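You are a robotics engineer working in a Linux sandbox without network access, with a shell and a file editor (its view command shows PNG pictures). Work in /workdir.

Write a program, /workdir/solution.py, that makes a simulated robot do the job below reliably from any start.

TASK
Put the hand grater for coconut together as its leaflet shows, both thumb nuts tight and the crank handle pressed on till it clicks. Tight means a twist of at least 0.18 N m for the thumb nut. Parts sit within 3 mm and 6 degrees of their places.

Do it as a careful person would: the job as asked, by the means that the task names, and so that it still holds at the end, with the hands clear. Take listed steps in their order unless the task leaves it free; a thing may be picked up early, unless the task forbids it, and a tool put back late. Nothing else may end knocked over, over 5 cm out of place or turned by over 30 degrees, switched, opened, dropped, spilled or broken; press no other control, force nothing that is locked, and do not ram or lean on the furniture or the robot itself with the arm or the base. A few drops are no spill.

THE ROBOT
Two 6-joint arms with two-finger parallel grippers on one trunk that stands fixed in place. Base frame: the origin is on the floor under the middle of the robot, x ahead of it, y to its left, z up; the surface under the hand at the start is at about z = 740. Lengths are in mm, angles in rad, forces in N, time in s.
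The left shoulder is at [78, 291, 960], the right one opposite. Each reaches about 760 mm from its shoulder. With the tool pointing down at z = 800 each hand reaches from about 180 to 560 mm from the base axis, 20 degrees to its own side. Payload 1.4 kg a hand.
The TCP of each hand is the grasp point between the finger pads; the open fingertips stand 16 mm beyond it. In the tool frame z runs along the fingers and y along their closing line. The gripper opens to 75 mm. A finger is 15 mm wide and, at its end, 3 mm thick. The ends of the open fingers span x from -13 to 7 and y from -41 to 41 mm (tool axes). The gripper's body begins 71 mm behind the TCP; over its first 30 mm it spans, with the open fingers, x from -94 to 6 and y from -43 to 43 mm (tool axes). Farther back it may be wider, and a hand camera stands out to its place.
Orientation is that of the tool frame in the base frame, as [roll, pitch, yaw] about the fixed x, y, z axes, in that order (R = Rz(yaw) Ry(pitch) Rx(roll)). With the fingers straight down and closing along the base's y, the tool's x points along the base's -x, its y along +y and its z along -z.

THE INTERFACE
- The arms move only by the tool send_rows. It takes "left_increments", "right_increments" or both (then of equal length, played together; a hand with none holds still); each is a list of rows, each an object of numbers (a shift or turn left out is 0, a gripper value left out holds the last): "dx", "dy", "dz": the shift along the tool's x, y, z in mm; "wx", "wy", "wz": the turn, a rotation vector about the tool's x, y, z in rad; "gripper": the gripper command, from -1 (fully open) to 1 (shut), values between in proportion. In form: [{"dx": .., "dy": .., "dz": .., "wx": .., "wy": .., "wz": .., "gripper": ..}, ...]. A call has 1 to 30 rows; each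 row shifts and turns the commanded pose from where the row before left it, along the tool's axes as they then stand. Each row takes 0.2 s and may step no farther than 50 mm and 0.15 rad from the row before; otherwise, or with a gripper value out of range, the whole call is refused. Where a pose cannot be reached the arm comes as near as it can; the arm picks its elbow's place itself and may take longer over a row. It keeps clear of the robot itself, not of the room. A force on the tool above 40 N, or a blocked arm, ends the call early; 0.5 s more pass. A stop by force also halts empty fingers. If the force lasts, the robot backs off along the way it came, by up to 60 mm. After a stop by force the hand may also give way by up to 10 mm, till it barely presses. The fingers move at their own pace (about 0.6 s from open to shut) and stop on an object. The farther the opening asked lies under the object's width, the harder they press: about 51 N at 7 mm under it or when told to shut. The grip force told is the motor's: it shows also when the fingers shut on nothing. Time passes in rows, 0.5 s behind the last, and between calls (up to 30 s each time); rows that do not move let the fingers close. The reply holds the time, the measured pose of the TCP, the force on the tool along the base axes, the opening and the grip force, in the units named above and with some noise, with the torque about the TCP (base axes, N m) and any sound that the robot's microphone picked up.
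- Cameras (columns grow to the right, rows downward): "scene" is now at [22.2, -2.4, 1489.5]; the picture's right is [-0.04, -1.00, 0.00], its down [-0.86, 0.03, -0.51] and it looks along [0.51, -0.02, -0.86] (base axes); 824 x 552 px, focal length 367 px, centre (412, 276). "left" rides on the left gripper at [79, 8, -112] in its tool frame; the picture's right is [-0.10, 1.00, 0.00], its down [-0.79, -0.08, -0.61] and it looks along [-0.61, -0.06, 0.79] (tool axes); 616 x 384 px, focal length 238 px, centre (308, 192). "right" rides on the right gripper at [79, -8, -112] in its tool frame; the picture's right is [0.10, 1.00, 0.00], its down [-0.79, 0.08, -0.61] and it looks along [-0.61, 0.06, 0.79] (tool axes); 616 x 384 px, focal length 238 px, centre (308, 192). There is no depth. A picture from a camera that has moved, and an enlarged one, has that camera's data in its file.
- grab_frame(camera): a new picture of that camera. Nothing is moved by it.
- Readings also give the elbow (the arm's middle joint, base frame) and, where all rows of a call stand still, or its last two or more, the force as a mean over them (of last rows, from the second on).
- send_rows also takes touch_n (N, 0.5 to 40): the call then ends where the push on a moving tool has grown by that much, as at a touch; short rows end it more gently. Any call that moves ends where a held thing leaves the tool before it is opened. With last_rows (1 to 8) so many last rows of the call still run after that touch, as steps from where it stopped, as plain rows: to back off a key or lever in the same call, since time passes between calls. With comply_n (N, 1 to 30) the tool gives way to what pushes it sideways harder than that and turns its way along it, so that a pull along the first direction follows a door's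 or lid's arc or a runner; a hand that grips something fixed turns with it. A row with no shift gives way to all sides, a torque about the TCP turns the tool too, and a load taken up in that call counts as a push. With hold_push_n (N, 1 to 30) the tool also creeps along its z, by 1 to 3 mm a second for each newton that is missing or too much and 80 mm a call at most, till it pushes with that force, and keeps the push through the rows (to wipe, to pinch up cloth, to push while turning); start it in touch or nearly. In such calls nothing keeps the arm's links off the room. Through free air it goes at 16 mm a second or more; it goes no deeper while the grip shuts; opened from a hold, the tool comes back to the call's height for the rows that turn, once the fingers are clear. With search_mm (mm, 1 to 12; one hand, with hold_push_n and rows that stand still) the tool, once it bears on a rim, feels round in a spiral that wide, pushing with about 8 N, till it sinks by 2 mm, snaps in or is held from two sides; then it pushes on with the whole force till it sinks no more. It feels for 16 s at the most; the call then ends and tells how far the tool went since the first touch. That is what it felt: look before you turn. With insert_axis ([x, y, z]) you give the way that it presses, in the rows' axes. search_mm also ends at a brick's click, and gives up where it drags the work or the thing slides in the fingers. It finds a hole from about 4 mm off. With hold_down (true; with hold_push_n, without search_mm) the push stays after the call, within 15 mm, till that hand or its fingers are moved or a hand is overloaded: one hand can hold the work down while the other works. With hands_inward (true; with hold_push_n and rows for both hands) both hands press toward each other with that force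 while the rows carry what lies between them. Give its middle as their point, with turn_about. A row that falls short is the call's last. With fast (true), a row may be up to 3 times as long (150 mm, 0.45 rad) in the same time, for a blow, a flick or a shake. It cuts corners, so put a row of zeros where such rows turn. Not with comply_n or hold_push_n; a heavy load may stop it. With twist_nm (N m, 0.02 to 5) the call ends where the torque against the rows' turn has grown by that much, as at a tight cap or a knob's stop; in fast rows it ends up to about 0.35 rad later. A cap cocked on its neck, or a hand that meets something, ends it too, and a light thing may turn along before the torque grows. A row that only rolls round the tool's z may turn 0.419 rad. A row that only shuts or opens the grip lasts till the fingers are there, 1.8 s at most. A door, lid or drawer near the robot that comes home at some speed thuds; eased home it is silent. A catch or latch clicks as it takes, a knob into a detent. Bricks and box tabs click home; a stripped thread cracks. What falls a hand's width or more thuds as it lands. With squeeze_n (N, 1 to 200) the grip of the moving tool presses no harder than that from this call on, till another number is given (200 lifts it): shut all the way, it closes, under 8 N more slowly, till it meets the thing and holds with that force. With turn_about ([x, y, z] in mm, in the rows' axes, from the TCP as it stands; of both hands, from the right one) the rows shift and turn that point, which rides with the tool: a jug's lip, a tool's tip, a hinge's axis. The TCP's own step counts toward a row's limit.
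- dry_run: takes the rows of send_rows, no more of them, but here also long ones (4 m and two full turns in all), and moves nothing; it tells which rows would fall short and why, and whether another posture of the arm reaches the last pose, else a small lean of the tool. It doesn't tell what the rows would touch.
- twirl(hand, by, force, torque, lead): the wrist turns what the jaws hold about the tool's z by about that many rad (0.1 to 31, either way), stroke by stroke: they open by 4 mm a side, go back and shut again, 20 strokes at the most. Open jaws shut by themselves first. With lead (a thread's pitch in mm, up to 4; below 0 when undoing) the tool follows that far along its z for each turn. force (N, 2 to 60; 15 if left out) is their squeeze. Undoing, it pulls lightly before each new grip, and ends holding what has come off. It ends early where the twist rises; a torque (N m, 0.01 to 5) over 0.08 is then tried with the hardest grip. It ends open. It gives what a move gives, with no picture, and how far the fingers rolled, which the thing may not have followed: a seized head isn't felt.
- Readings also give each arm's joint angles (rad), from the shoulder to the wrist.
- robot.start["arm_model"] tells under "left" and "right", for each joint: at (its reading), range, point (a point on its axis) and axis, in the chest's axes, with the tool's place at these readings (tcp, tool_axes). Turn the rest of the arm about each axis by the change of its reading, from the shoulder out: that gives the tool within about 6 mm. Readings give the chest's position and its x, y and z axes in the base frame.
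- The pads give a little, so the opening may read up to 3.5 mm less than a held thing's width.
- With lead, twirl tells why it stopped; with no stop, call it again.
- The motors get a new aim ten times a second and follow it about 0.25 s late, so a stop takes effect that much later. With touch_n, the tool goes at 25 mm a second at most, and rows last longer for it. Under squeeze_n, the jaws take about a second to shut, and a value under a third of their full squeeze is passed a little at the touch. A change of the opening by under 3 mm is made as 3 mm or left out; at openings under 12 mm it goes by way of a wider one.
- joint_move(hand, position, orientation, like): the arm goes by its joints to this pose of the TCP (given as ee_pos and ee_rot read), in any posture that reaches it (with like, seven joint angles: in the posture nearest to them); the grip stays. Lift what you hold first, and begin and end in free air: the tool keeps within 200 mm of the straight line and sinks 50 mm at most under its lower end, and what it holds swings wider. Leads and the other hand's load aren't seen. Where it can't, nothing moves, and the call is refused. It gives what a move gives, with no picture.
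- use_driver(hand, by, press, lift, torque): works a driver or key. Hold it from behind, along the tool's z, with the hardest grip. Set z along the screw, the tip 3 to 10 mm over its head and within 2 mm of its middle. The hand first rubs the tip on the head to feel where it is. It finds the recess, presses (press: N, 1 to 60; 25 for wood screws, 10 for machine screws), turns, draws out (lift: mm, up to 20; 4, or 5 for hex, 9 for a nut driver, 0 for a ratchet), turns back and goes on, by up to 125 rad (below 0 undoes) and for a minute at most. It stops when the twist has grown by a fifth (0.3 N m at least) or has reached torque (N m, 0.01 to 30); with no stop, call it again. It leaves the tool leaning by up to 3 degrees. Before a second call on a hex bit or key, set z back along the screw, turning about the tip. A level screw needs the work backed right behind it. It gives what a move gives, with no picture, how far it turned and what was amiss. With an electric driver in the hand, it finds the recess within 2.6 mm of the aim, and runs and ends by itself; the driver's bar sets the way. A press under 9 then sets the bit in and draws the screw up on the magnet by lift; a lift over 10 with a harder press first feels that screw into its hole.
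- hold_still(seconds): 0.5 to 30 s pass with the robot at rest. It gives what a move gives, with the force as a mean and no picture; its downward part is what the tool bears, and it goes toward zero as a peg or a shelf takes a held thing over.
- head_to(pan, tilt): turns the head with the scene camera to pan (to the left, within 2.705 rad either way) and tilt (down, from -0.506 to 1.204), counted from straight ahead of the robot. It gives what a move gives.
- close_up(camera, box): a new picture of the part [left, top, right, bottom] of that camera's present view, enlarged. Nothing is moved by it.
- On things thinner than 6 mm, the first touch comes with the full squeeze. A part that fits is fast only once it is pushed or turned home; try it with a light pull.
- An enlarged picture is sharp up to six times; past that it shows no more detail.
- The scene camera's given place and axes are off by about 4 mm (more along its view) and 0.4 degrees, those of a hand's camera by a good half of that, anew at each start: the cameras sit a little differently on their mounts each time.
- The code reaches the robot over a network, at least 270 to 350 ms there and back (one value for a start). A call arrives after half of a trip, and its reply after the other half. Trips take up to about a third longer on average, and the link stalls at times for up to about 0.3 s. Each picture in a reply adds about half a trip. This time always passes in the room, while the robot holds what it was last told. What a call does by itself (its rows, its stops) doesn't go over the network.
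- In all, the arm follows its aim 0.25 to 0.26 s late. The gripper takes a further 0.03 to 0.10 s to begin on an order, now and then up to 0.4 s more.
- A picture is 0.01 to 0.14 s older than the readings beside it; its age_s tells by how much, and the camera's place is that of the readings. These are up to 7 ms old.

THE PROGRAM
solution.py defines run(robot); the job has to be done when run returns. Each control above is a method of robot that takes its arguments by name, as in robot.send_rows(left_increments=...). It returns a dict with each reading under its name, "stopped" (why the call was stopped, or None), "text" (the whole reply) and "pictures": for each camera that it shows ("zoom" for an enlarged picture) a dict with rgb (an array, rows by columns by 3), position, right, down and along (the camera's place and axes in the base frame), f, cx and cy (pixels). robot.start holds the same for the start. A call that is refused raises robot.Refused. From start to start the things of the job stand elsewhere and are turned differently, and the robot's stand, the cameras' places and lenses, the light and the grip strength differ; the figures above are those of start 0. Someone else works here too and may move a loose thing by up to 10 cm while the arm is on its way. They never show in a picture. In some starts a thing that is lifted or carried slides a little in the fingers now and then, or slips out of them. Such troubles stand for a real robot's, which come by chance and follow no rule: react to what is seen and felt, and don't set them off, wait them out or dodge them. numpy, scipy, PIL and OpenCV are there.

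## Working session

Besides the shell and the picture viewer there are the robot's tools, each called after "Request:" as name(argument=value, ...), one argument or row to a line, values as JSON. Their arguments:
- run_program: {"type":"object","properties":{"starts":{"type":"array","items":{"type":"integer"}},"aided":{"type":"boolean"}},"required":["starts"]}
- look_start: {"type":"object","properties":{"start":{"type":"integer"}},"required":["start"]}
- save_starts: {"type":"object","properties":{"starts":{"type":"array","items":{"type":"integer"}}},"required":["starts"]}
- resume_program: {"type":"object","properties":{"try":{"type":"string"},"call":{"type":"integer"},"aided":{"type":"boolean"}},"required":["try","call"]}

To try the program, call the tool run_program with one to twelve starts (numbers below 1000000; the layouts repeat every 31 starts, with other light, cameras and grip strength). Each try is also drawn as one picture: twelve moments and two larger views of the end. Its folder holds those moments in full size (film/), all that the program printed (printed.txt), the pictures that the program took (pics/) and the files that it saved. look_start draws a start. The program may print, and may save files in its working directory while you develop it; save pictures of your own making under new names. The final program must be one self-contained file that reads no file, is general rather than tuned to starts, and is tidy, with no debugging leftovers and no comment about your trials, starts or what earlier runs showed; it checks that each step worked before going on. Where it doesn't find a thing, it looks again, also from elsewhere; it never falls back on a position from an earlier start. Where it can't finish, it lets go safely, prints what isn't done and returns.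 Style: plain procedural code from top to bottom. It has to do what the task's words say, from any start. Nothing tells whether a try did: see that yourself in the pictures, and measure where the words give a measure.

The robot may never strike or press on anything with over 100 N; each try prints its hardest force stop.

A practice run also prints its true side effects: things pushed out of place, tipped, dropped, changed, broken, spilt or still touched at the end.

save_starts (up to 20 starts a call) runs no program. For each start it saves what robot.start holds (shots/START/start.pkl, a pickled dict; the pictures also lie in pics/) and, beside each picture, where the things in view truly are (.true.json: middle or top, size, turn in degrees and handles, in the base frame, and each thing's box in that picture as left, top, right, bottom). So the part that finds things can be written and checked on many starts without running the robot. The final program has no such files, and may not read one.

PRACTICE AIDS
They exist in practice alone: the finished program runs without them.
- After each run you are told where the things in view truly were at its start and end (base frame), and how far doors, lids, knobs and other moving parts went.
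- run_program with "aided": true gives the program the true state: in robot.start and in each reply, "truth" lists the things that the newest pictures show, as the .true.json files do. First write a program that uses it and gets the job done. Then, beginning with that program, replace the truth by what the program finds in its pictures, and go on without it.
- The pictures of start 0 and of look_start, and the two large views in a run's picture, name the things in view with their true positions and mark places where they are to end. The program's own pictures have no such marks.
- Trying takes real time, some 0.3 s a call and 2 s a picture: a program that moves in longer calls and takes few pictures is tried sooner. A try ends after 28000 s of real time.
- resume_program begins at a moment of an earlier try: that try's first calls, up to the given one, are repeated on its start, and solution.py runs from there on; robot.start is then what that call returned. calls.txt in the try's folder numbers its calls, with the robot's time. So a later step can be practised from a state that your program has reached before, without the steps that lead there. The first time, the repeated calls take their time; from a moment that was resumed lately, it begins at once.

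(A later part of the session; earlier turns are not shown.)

View /workdir/tmp/a.png

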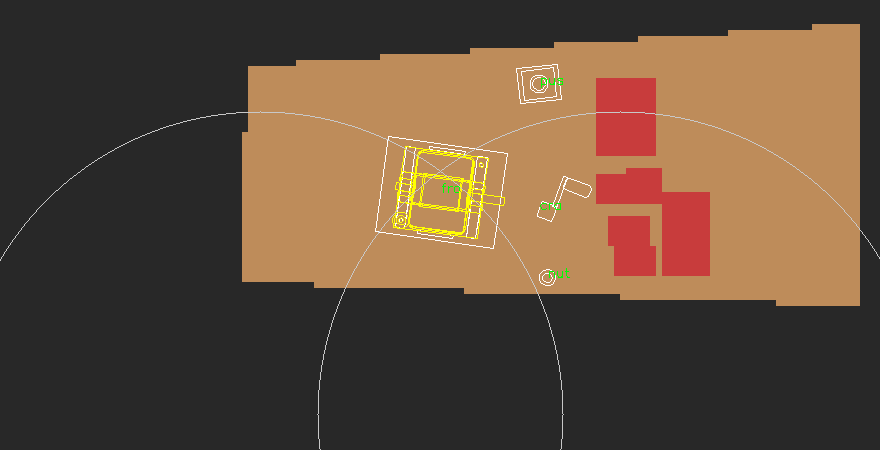

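```bash
cd /workdir; cat src/m4_vision.py
```

```text
# ---------------------------------------------------------------- measuring a part in a picture

FINEST = dict(nut=1.7, pusher=1.4)  # pixels a mm at which knurled and rounded edges still look plain


def project(view, P):
    return P[..., :2] / np.maximum(P[..., 2:], 1) * view.f + view.centre


def paint_maps(rgb):
    """For each paint, the pixels that may show it."""
    r, g, b = np.moveaxis(np.log(cv2.GaussianBlur(rgb.astype(np.float32), (0, 0), .9) + 6), 2, 0)
    rosy, warm, light = r + b - 2 * g, r - b, (r + g + b) / 3
    plain = np.abs(rosy) < .26
    red, brass = (rosy > .22) & (r - g > .35), (rosy < -.24) & (warm > .75)
    black = np.where(light < 3.6, ~red & ~brass, (warm < .42) & plain & (light < 4.45))
    return np.array([red, brass, black, (warm < .42) & plain & (light > 3.7), (warm > .26) & plain & (light > 3.3)])


def as_view(hand, picture):
    """A picture made ready for measuring: log brightness, log colour, and the gripper that hides part of it."""
    fade(hand)
    g = np.log(cv2.GaussianBlur(picture['rgb'].astype(np.float32), (0, 0), .7) + 18)
    return Bag(hand=hand, rgb=picture['rgb'], f=picture['f'], centre=np.array([picture['cx'], picture['cy']]) - .5,
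               image=np.dstack([g.mean(2), 1.6 * (g[..., 0] - g[..., 1]), 1.2 * (g[..., 2] - g[..., 1])]), edges=None,
               paints=paint_maps(picture['rgb']), joints=read_joints(hand),
               gripper=(finger_solids(now.reply[hand + '_gripper_width']), inv(mount(hand)), 1.5))


def shrunk(view, scale):
    if scale >= 1:
        return view
    rgb = cv2.resize(view.rgb, None, fx=scale, fy=scale, interpolation=cv2.INTER_AREA)
    return as_view(view.hand, dict(rgb=rgb, f=view.f * scale, cx=(view.centre[0] + .5) * scale, cy=(view.centre[1] + .5) * scale))


def pixels(maps, layer, u):
    u = np.round(u).astype(int)
    return maps[layer, u[..., 1].clip(0, maps.shape[1] - 1), u[..., 0].clip(0, maps.shape[2] - 1)]


def edge_maps(view):
    """For eight directions, how clear an edge runs across that direction at each pixel."""
    if view.edges is None:
        gx, gy = [cv2.Sobel(view.image, cv2.CV_32F, a, 1 - a) / 4 for a in (1, 0)]
        xx, xy, yy = np.sum(gx * gx, 2), np.sum(gx * gy, 2), np.sum(gy * gy, 2)
        g = [np.sqrt(np.maximum(xx * c * c + 2 * xy * c * s + yy * s * s, 0))
             for c, s in np.float32([(np.cos(a), np.sin(a)) for a in np.arange(8) * np.pi / 8])]
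        g = [np.maximum(g[k] - 1.5 * g[k - 4], 0) for k in range(8)]
        view.edges = np.array([cv2.GaussianBlur(cv2.dilate(e / (e + .1), np.ones((2, 2))), (0, 0), 1.1) for e in g])
    return view.edges


def edge_points(view, body, T, covers, spacing=4.):
    """The edges of a body at T (camera axes) that show: points in its axes, pixels and outward normals."""
    eye = inv(T)[:3, 3]
    f1, f2 = np.sum((eye - body.p) * body.n1, 1) > 0, np.sum((eye - body.p) * body.n2, 1) > 0
    i = np.flatnonzero((f1 != f2) | (body.sharp & f1))
    sight = unit(eye - body.p[i])
    corner, out = unit(body.n1[i] + body.n2[i]), unit(np.cross(body.t[i], sight))
    out *= np.where(np.sum(out * corner, 1) < 0, -1, 1)[:, None]
    rim = (f1 != f2)[i] & ~body.hollow[i]
    P = body.p[i] + body.bevel[i, None] * (
        np.where(rim[:, None], out, corner) - corner / np.maximum(np.sum(corner * body.n1[i], 1), .3)[:, None])
    C = apply(T, P)
    u = project(view, C)
    run = (project(view, C + .1 * body.t[i] @ T[:3, :3].T) - u) * 10
    good = ((C[:, 2] > 20) & (u > 3).all(1) & (u < np.array(view.rgb.shape[1::-1]) - 4).all(1)
            & (np.abs(np.sum(sight * body.t[i], 1)) < .97))
    length = norm(run, axis=1) * body.length[i] * good
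    k = np.flatnonzero(np.diff(np.floor(np.cumsum(length) / max(spacing, length.sum() / 900)), prepend=0) > 0)
    k = k[~hidden(body.solids, body.p[i[k]], eye, -.15)]
    for solids, S, margin in covers:
        k = k[~hidden(solids, apply(inv(S), C[k]), inv(S)[:3, 3], margin)]
    n = unit(run[k, ::-1] * (1, -1))
    n *= np.where(np.sum(n * (project(view, C[k] + .1 * out[k] @ T[:3, :3].T) - u[k]), 1) < 0, -1, 1)[:, None]
    g = np.c_[n, -np.sum(n * C[k, :2], 1) / C[k, 2]] * (view.f / C[k, 2:]) @ T[:3, :3]
    return Bag(P=P[k], u=u[k], n=n, rim=rim[k], paint=body.paint[i[k]], slope=np.c_[g, np.cross(P[k], g)])


def edges_near(view, points, reach):
    """Offsets and strengths of the clearest edges along each point's normal."""
    steps = np.arange(-reach - 2, reach + 3)[None, :, None] * points.n[:, None] + points.u[:, None]
    along = points.n[:, None, ::-1] * (1, -1)
    line = sum(cv2.remap(view.image, np.float32(steps + k * along), None, cv2.INTER_LINEAR, borderMode=cv2.BORDER_REPLICATE)
               for k in range(-2, 3)) / 5
    g = norm(line[:, 2:] - line[:, :-2], axis=2)
    # An edge's strength is a ratio of brightness, but its place is where the plain brightness is steepest.
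    steep = g * np.exp((line[:, 2:, 0] + line[:, :-2, 0]) / 2)
    a, b, c = steep[:, :-2], steep[:, 1:-1], steep[:, 2:]
    peak = np.where((b > a) & (b >= c), g[:, 1:-1], 0)
    offset = np.arange(-reach, reach + 1) + np.clip(.5 * (a - c) / np.minimum(a - 2 * b + c, -1e-6), -.5, .5)
    best = np.argsort(-peak, 1)[:, :4]
    peak = np.take_along_axis(peak, best, 1)
    return np.take_along_axis(offset, best, 1), peak ** 2 / (peak ** 2 + .06 ** 2)


def edge_score(view, u, n):
    """How well sets of pixels u lie on edges that have the normals n."""
    return pixels(edge_maps(view), np.round(np.arctan2(n[:, 1], n[:, 0]) * 8 / np.pi).astype(int) % 8, u).mean(-1)


def refine(view, body, T, expected, doubt, covers):
    """Draw the body from T onto the picture's edges. It is expected at a pose with that covariance."""
    for reach, blur in ((7, 2.4), (4, 1.2), (3, .8)):
        points = edge_points(view, body, T, covers)
        if len(points.u) < 12:
            return None
        offset, strength = edges_near(view, points, reach)
        J, prior, d = points.slope, untwist(inv(T) @ expected), np.zeros(6)
        for width in blur * np.linspace(1.6, 1, 5):
            w = strength * np.exp(-.5 * ((offset - (J @ d)[:, None]) / width) ** 2)
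            w /= w.sum(1, keepdims=True) + .15
            weight, pull = .3 / width ** 2 * (J.T * w.sum(1)) @ J, .3 / width ** 2 * J.T @ (w * offset).sum(1)
            d = prior + doubt @ np.linalg.solve(np.eye(6) + weight @ doubt, pull - weight @ prior)
        T = T @ twist(d)
    # Neighbouring points share the model's faults, so many of them tell no more than a few.
    trust = min(1, 70 / len(w)) / (1 + (.25 * view.f / np.median(apply(T, points.P)[:, 2])) ** 2)
    weight, pull = trust * weight, trust * (pull - weight @ d + weight @ untwist(inv(expected) @ T))
    strained = np.linalg.solve(np.eye(6) + weight @ doubt, pull)
    quality, surprise = w.sum(1).mean(), np.sqrt(strained @ doubt @ strained)
    painted = pixels(view.paints, points.paint, points.u - (2 + view.f / 250) * points.n).mean()
    return Bag(T=T, view=view, points=points, weight=weight, pull=pull, count=len(w), quality=quality, surprise=surprise,
               good=quality > .58 and painted > (.08 if quality > .76 else .25) and surprise < 5.5, painted=painted)


def match(view, body, expected, doubt, covers):
    """Find a body near its expected pose: a coarse search over the ways in which it is most in doubt, then refine."""
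    points = edge_points(view, body, expected, covers)
    if len(points.u) < 12:
        return None
    root = np.linalg.cholesky(doubt)
    _, pace, ways = np.linalg.svd(points.slope @ root / np.sqrt(len(points.u)), full_matrices=False)
    starts = [np.zeros(6)]
    if pace[0] > 1:
        step = 1.3
        while np.prod(2 * np.floor(3 * pace / step) + 1) > 9000:
            step *= 1.1
        z = np.stack(np.meshgrid(*[np.arange(-k, k + 1) * step / s for s, k in zip(pace, np.floor(3 * pace / step))]), -1)
        z = z.reshape(-1, 6)
        z = z[norm(z, axis=1) < 3.6]
        shifts = z @ ways @ root.T
        few = slice(None, None, 1 + len(points.u) // 160)
        moved = np.einsum('kij,nj->kni', Rotation.from_rotvec(shifts[:, 3:]).as_matrix(), points.P[few]) + shifts[:, None, :3]
        score = edge_score(view, project(view, apply(expected, moved)), points.n[few]) * (1 - .01 * np.sum(z * z, 1))
        starts = []
        while len(starts) < 3 and score.max() > 0:
            best = score.argmax()
            starts.append(shifts[best])
            score[(norm((z - z[best]) * pace, axis=1) < 2.5 * step) | (score < .75 * score[best])] = 0
    fits = [refine(view, body, expected @ twist(d), expected, doubt, covers) for d in starts]
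    return max(filter(None, fits), key=lambda fit: fit.quality - .004 * fit.surprise ** 2, default=None)


def covers_in(view, name=None):
    """What may hide a part: the gripper and the other parts."""
    back = inv(camera(view.hand))
    return [view.gripper] + [(part.shape.solids, back @ where(n), .3) for n, part in now.parts.items() if n != name]


def measure(view, name, leeway=()):
    """Measure a part in a view and, if it is found there, take the measure in.

    Where it does not fit well, it may have shifted: each of the doubts in leeway is then tried in turn.
    """
    hand, part = view.hand, now.parts[name]

    def in_camera():
        return inv(camera(hand)) @ where(name)

    expected = in_camera()
    corners = apply(expected, part.shape.corners)
    u = project(view, corners)
    if corners[:, 2].max() < 30 or (u.max(0) < 0).any() or (u.min(0) > view.rgb.shape[1::-1]).any():
        return None
    view = shrunk(view, FINEST.get(kind_of(name), np.inf) * norm(expected[:3, 3]) / view.f)
    H, covers = slope(in_camera, [hand, name, part.on]), covers_in(view, name)
    if np.sqrt(np.diag(H @ now.P @ H.T)[:3].sum()) > .4 * np.ptp(part.shape.corners, axis=0).max():
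        return None
    slack = spread(.25, .35 / np.ptp(part.shape.corners, axis=0).max())
    fit, added = None, 0
    for more in (0, *leeway):
        if fit and fit.good and fit.quality > .68:
            break
        new = match(view, part.shape, expected, H @ now.P @ H.T + slack + more, covers)
        if new and (not fit or (new.good, new.quality) > (fit.good, fit.quality + .04)):
            fit, added = new, more
    if fit and fit.good:
        doubt_more(name, added)
        loosen = inv(np.eye(6) + fit.weight @ slack)
        absorb(H, loosen @ fit.weight, loosen @ fit.pull)
    return fit
```

```bash
cd /workdir; ls; wc -l src/*
```

```text
dev
pics
runs
shots
solution.py
src
start0
tmp
    28 src/m0_head.py
   133 src/m1_geometry.py
    75 src/m2_parts.py
   211 src/m3_arms.py
   192 src/m4_vision.py
   265 src/m5_motion.py
   216 src/m6_plan.py
   287 src/m6a_find.py
   250 src/m7_handle.py
   315 src/m8_steps.py
   172 src/m8a_tow.py
   137 src/m9_run.py
  2281 total
```

```bash
cd /workdir; cat src/m0_head.py src/m1_geometry.py src/m2_parts.py
```

```text
"""Puts the hand grater for coconut together in the order of its leaflet.

The hand cameras find the parts and measure them against models of their edges. Each measure also
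corrects a model of how the soft arms' true poses differ from their readings. Lengths are in mm.
"""
from functools import lru_cache
from itertools import product
from types import SimpleNamespace as Bag

import cv2
import numpy as np
from numpy.linalg import inv, norm
from scipy.spatial.transform import Rotation

TABLE = 740.
HANDS = ('left', 'right')
PAINTS = ('red', 'brass', 'black', 'steel', 'wood')
UP = np.array([0., 0., 1.])
DEG = np.pi / 180

# What is known while the program runs; run() fills it.
now = Bag()


class Trouble(Exception):
    """A move did not go as meant."""


# ---------------------------------------------------------------- geometry

def rot(w):
    return cv2.Rodrigues(np.asarray(w, float))[0]


def rotvec(R):
    return Rotation.from_matrix(R).as_rotvec()


def unit(v):
    return v / np.maximum(np.linalg.norm(v, axis=-1, keepdims=True), 1e-12)


def pose(p=(0, 0, 0), w=(0, 0, 0)):
    """A 4x4 pose from a shift and a rotation vector."""
    T = np.eye(4)
    T[:3, :3], T[:3, 3] = rot(w), p
    return T


def twist(x):
    return pose(x[:3], x[3:])


def untwist(T):
    return np.r_[T[:3, 3], rotvec(T[:3, :3])]


def apply(T, P):
    """Points P under a pose, or under a stack of poses."""
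    P = np.asarray(P, float)
    if P.ndim == 1:
        return T[..., :3, :3] @ P + T[..., :3, 3]
    return P @ np.swapaxes(T[..., :3, :3], -1, -2) + T[..., None, :3, 3]


def shifted(T, d):
    """A pose, or a stack of poses, shifted along the outer axes."""
    T = T.copy()
    T[..., :3, 3] += d
    return T


def axes(x, y, z, p):
    T = np.eye(4)
    T[:3] = np.c_[x, y, z, p]
    return T


def gap(A, B):
    """Distance and angle between two poses."""
    d = untwist(inv(A) @ B)
    return norm(d[:3]), norm(d[3:])


def loft(rings, paint='steel', bevel=0., crease=.6):
    """A convex solid through rings of corners: its face planes, and its edges with their two faces."""
    rings = np.asarray(rings, float)
    corners, after = rings.reshape(-1, 3), np.roll(rings, -1, 1)
    middle = corners.mean(0)
    sides = unit(np.cross(after[1:] - rings[:-1], rings[1:] - after[:-1]))
    sides *= np.sign(np.sum(sides * (rings[:-1] + after[1:] - 2 * middle), -1))[..., None]
    caps = [unit(np.cross(ring, np.roll(ring, -1, 0)).sum(0)) for ring in (rings[0], rings[-1])]
    caps = [n * np.sign(n @ (ring.mean(0) - middle)) for n, ring in zip(caps, (rings[0], rings[-1]))]
    faces = np.concatenate([np.tile(caps[0], rings[:1, :, :1].shape), sides, np.tile(caps[1], rings[:1, :, :1].shape)])
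    a, b, n1, n2 = [np.concatenate(pair).reshape(-1, 3) for pair in (
        (rings, rings[:-1]), (after, rings[1:]), (faces[:-1], np.roll(sides, 1, 1)), (faces[1:], sides))]
    normals = np.concatenate([sides.reshape(-1, 3), caps])
    return Bag(a=a, b=b, n1=n1, n2=n2, sharp=np.sum(n1 * n2, 1) < np.cos(crease), normals=normals,
               offsets=(corners @ normals.T).max(0), corners=corners, middle=middle,
               radius=norm(corners - middle, axis=1).max(), paint=paint, bevel=bevel)


def prism(outline, low, high, axis=2, **look):
    return loft([np.insert(np.asarray(outline, float), axis, h, axis=1) for h in (low, high)], **look)


def box(x0, x1, y0, y1, z0, z1, **look):
    return prism([(x0, y0), (x1, y0), (x1, y1), (x0, y1)], z0, z1, **look)


def lathe(profile, at=(0, 0), axis=2, sides=24, **look):
    """A round solid from (height, radius) pairs."""
    t = np.arange(sides) * 2 * np.pi / sides
    return loft([np.insert(np.c_[np.cos(t), np.sin(t)] * r + at, axis, h, axis=1) for h, r in profile], **look)


def clearance(solids, P, far=40.):
    """About how far each point lies outside the solids (below 0 inside), up to far."""
    d = np.full(len(P), far)
    for s in solids:
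        near = np.flatnonzero(np.sum((P - s.middle) ** 2, 1) < (s.radius + far) ** 2)
        if len(near):
            d[near] = np.minimum(d[near], (P[near] @ s.normals.T - s.offsets).max(1))
    return d


def hidden(solids, P, eye, margin):
    """Which of the sight lines from P to eye pass through a solid that is grown by margin."""
    hit = np.zeros(len(P), bool)
    rays = unit(P - eye)
    for s in solids:
        to = s.middle - eye
        near = np.flatnonzero(~hit & (to @ to - (rays @ to) ** 2 < (s.radius + 2 * abs(margin)) ** 2))
        if len(near):
            a, b = P[near] @ s.normals.T - s.offsets - margin, s.normals @ eye - s.offsets - margin
            t = a / np.where(np.abs(a - b) < 1e-9, 1e-9, a - b)
            enter = np.where(a > 0, np.where(b <= 0, t, 9), 0).max(1)
            hit[near] = enter < np.where((a <= 0) & (b > 0), t, 1).min(1)
    return hit


def shape(solids, step=1.5):
    """A body made of solids: points along its true edges, without the seams between the solids."""
    columns = []
    for s in solids:
        length = norm(s.b - s.a, axis=1)
        count = np.maximum(1, np.round(length / step)).astype(int)
        e = np.repeat(np.arange(len(count)), count)
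        along = (np.concatenate([np.arange(k) for k in count]) + .5) / count[e]
        columns.append((s.a[e] + along[:, None] * (s.b - s.a)[e], unit(s.b - s.a)[e], s.n1[e], s.n2[e], s.sharp[e],
                        (length / count)[e], np.full(len(e), s.bevel), np.full(len(e), PAINTS.index(s.paint))))
    p, t, n1, n2, sharp, length, bevel, paint = [np.concatenate(c) for c in zip(*columns)]
    hollow, left, right = [clearance(solids, p + .2 * unit(d), 1.) < 0 for d in (n1 + n2, n1 - n2, n2 - n1)]
    k = np.where(hollow, (left != right) & sharp, ~left & ~right)
    corners = np.concatenate([s.corners for s in solids])
    dots = np.concatenate([corners, p[k]])
    return Bag(solids=solids, corners=corners, dots=dots[np.unique(np.round(dots / 6), axis=0, return_index=True)[1]],
               p=p[k], t=t[k], n1=n1[k], n2=n2[k], sharp=sharp[k], length=length[k], bevel=(bevel * ~hollow)[k],
               hollow=hollow[k], paint=paint[k])


# ---------------------------------------------------------------- the parts

def frame_solids():
    """x runs along the roller."""
    solids = [box(-100, 100, -80, 80, 0, 18, paint='red', bevel=3.)]
    for s in (1, -1):
        solids.append(box(s * 52, s * 68, -68, 68, 18, 82, paint='red', bevel=.7))
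        for t in (1, -1):
            pillar = [(t * 14.5, 82), (t * 68, 82), (t * 68, 128), (t * 17.5, 128), (t * 14.5, 125)]
            solids.append(prism(pillar, s * 52, s * 68, axis=0, paint='red', bevel=.7))
        solids.append(lathe([(128, 3), (143, 3), (144, 2)], at=(s * 60, s * 55), sides=12))
        solids.append(box(-30, 30, s * 67.5, s * 73, 18, 22.3, paint='red', bevel=.8))
    return solids


def pan_solids():
    def rounded(x, y, r):
        t = np.linspace(0, np.pi / 2, 5)
        return np.concatenate([np.c_[np.cos(t + k * np.pi / 2), np.sin(t + k * np.pi / 2)] * r + (a * (x - r), b * (y - r))
                               for k, (a, b) in enumerate([(1, 1), (-1, 1), (-1, -1), (1, -1)])])
    outer, inner = rounded(48, 65, 9.5), rounded(45.4, 62.4, 6.9)
    return [prism(rounded(45.8, 62.8, 7.3), 0, 2.6)] + [prism([outer[k - 1], outer[k], inner[k], inner[k - 1]], 1.6, 36, bevel=.15)
                                     for k in range(len(outer))]


def block_solids():
    look = dict(paint='brass', bevel=.3)
    solids = [box(-8.7, 8.7, -6.5, 6.5, 0, 12, **look)]
    for t in (1, -1):
        solids.append(prism([(t * 6.5, 0), (t * 14, 0), (t * 14, 44), (t * 9.5, 44), (t * 6.5, 40)], -8.7, 8.7, axis=0, **look))
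        solids += [box(s * 8.7, s * 11.5, t * 10, t * 20, 0, 44, **look) for s in (1, -1)]
    return solids


def roller_solids():
    """x runs from the drum's middle to the long end."""
    return [lathe([(a, r), (b, r)], axis=0, sides=sides, bevel=.4) for a, b, r, sides in (
        (-44.5, 44.5, 23, 36), (-47, -44.5, 11, 24), (44.5, 47, 11, 24), (-76, -47, 6, 20), (47, 106, 6, 20))]


def hopper_solids():
    solids = [box(-70, 70, -68, -25.5, 0, 2.5, bevel=.2), box(-70, 70, 25.5, 68, 0, 2.5, bevel=.2)]
    for s in (1, -1):
        solids += [box(s * 30.5, s * 70, -25.5, 25.5, 0, 2.5, bevel=.2), box(-33, 33, s * 25.5, s * 28, 2.5, 50, bevel=.3),
                   box(s * 30.5, s * 33, -25.5, 25.5, 2.5, 50, bevel=.3), lathe([(2.4, 4), (2.7, 4)], at=(s * 60, s * 55), sides=12)]
    return solids


def nut_solids():
    return [lathe([(0, 7.8), (14, 7.8)], paint='black', bevel=.5), lathe([(14, 13.4), (27.6, 13.4)], paint='black', bevel=.7)]


def crank_solids():
    """x runs from the bore's mouth outward; the arm hangs along -z."""
    return [lathe([(0, 13.1), (25, 13.1)], axis=0, paint='black', bevel=.7),
            box(18.4, 25, -6.8, 6.8, -65, -11.3, paint='black', bevel=.7),
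            lathe([(25, 7), (29, 10.2), (65, 10.2), (69, 7)], at=(0, -55), axis=0, paint='wood', crease=1.2)]


def pusher_solids():
    knob = [(64.5, 10.5), (65.1, 12.8), (66.8, 14.4), (69, 15), (78, 15), (80.2, 14.4), (81.9, 12.8), (82.5, 10.5)]
    return [box(-27.5, 27.5, -24, 24, 0, 46, paint='wood', bevel=1.5), box(-34, 34, -29, 29, 46, 52, paint='wood', bevel=.5),
            lathe([(52, 10.5), (64.5, 10.5)], paint='wood', sides=16), lathe(knob, paint='wood')]


SHAPES = {kind: shape(solids()) for kind, solids in dict(
    frame=frame_solids, pan=pan_solids, block=block_solids, roller=roller_solids, hopper=hopper_solids,
    nut=nut_solids, crank=crank_solids, pusher=pusher_solids).items()}
NAMES = ('frame', 'pan', 'block 1', 'block 2', 'roller', 'hopper', 'nut 1', 'nut 2', 'crank', 'pusher')


def kind_of(name):
    return name.split()[0]
```

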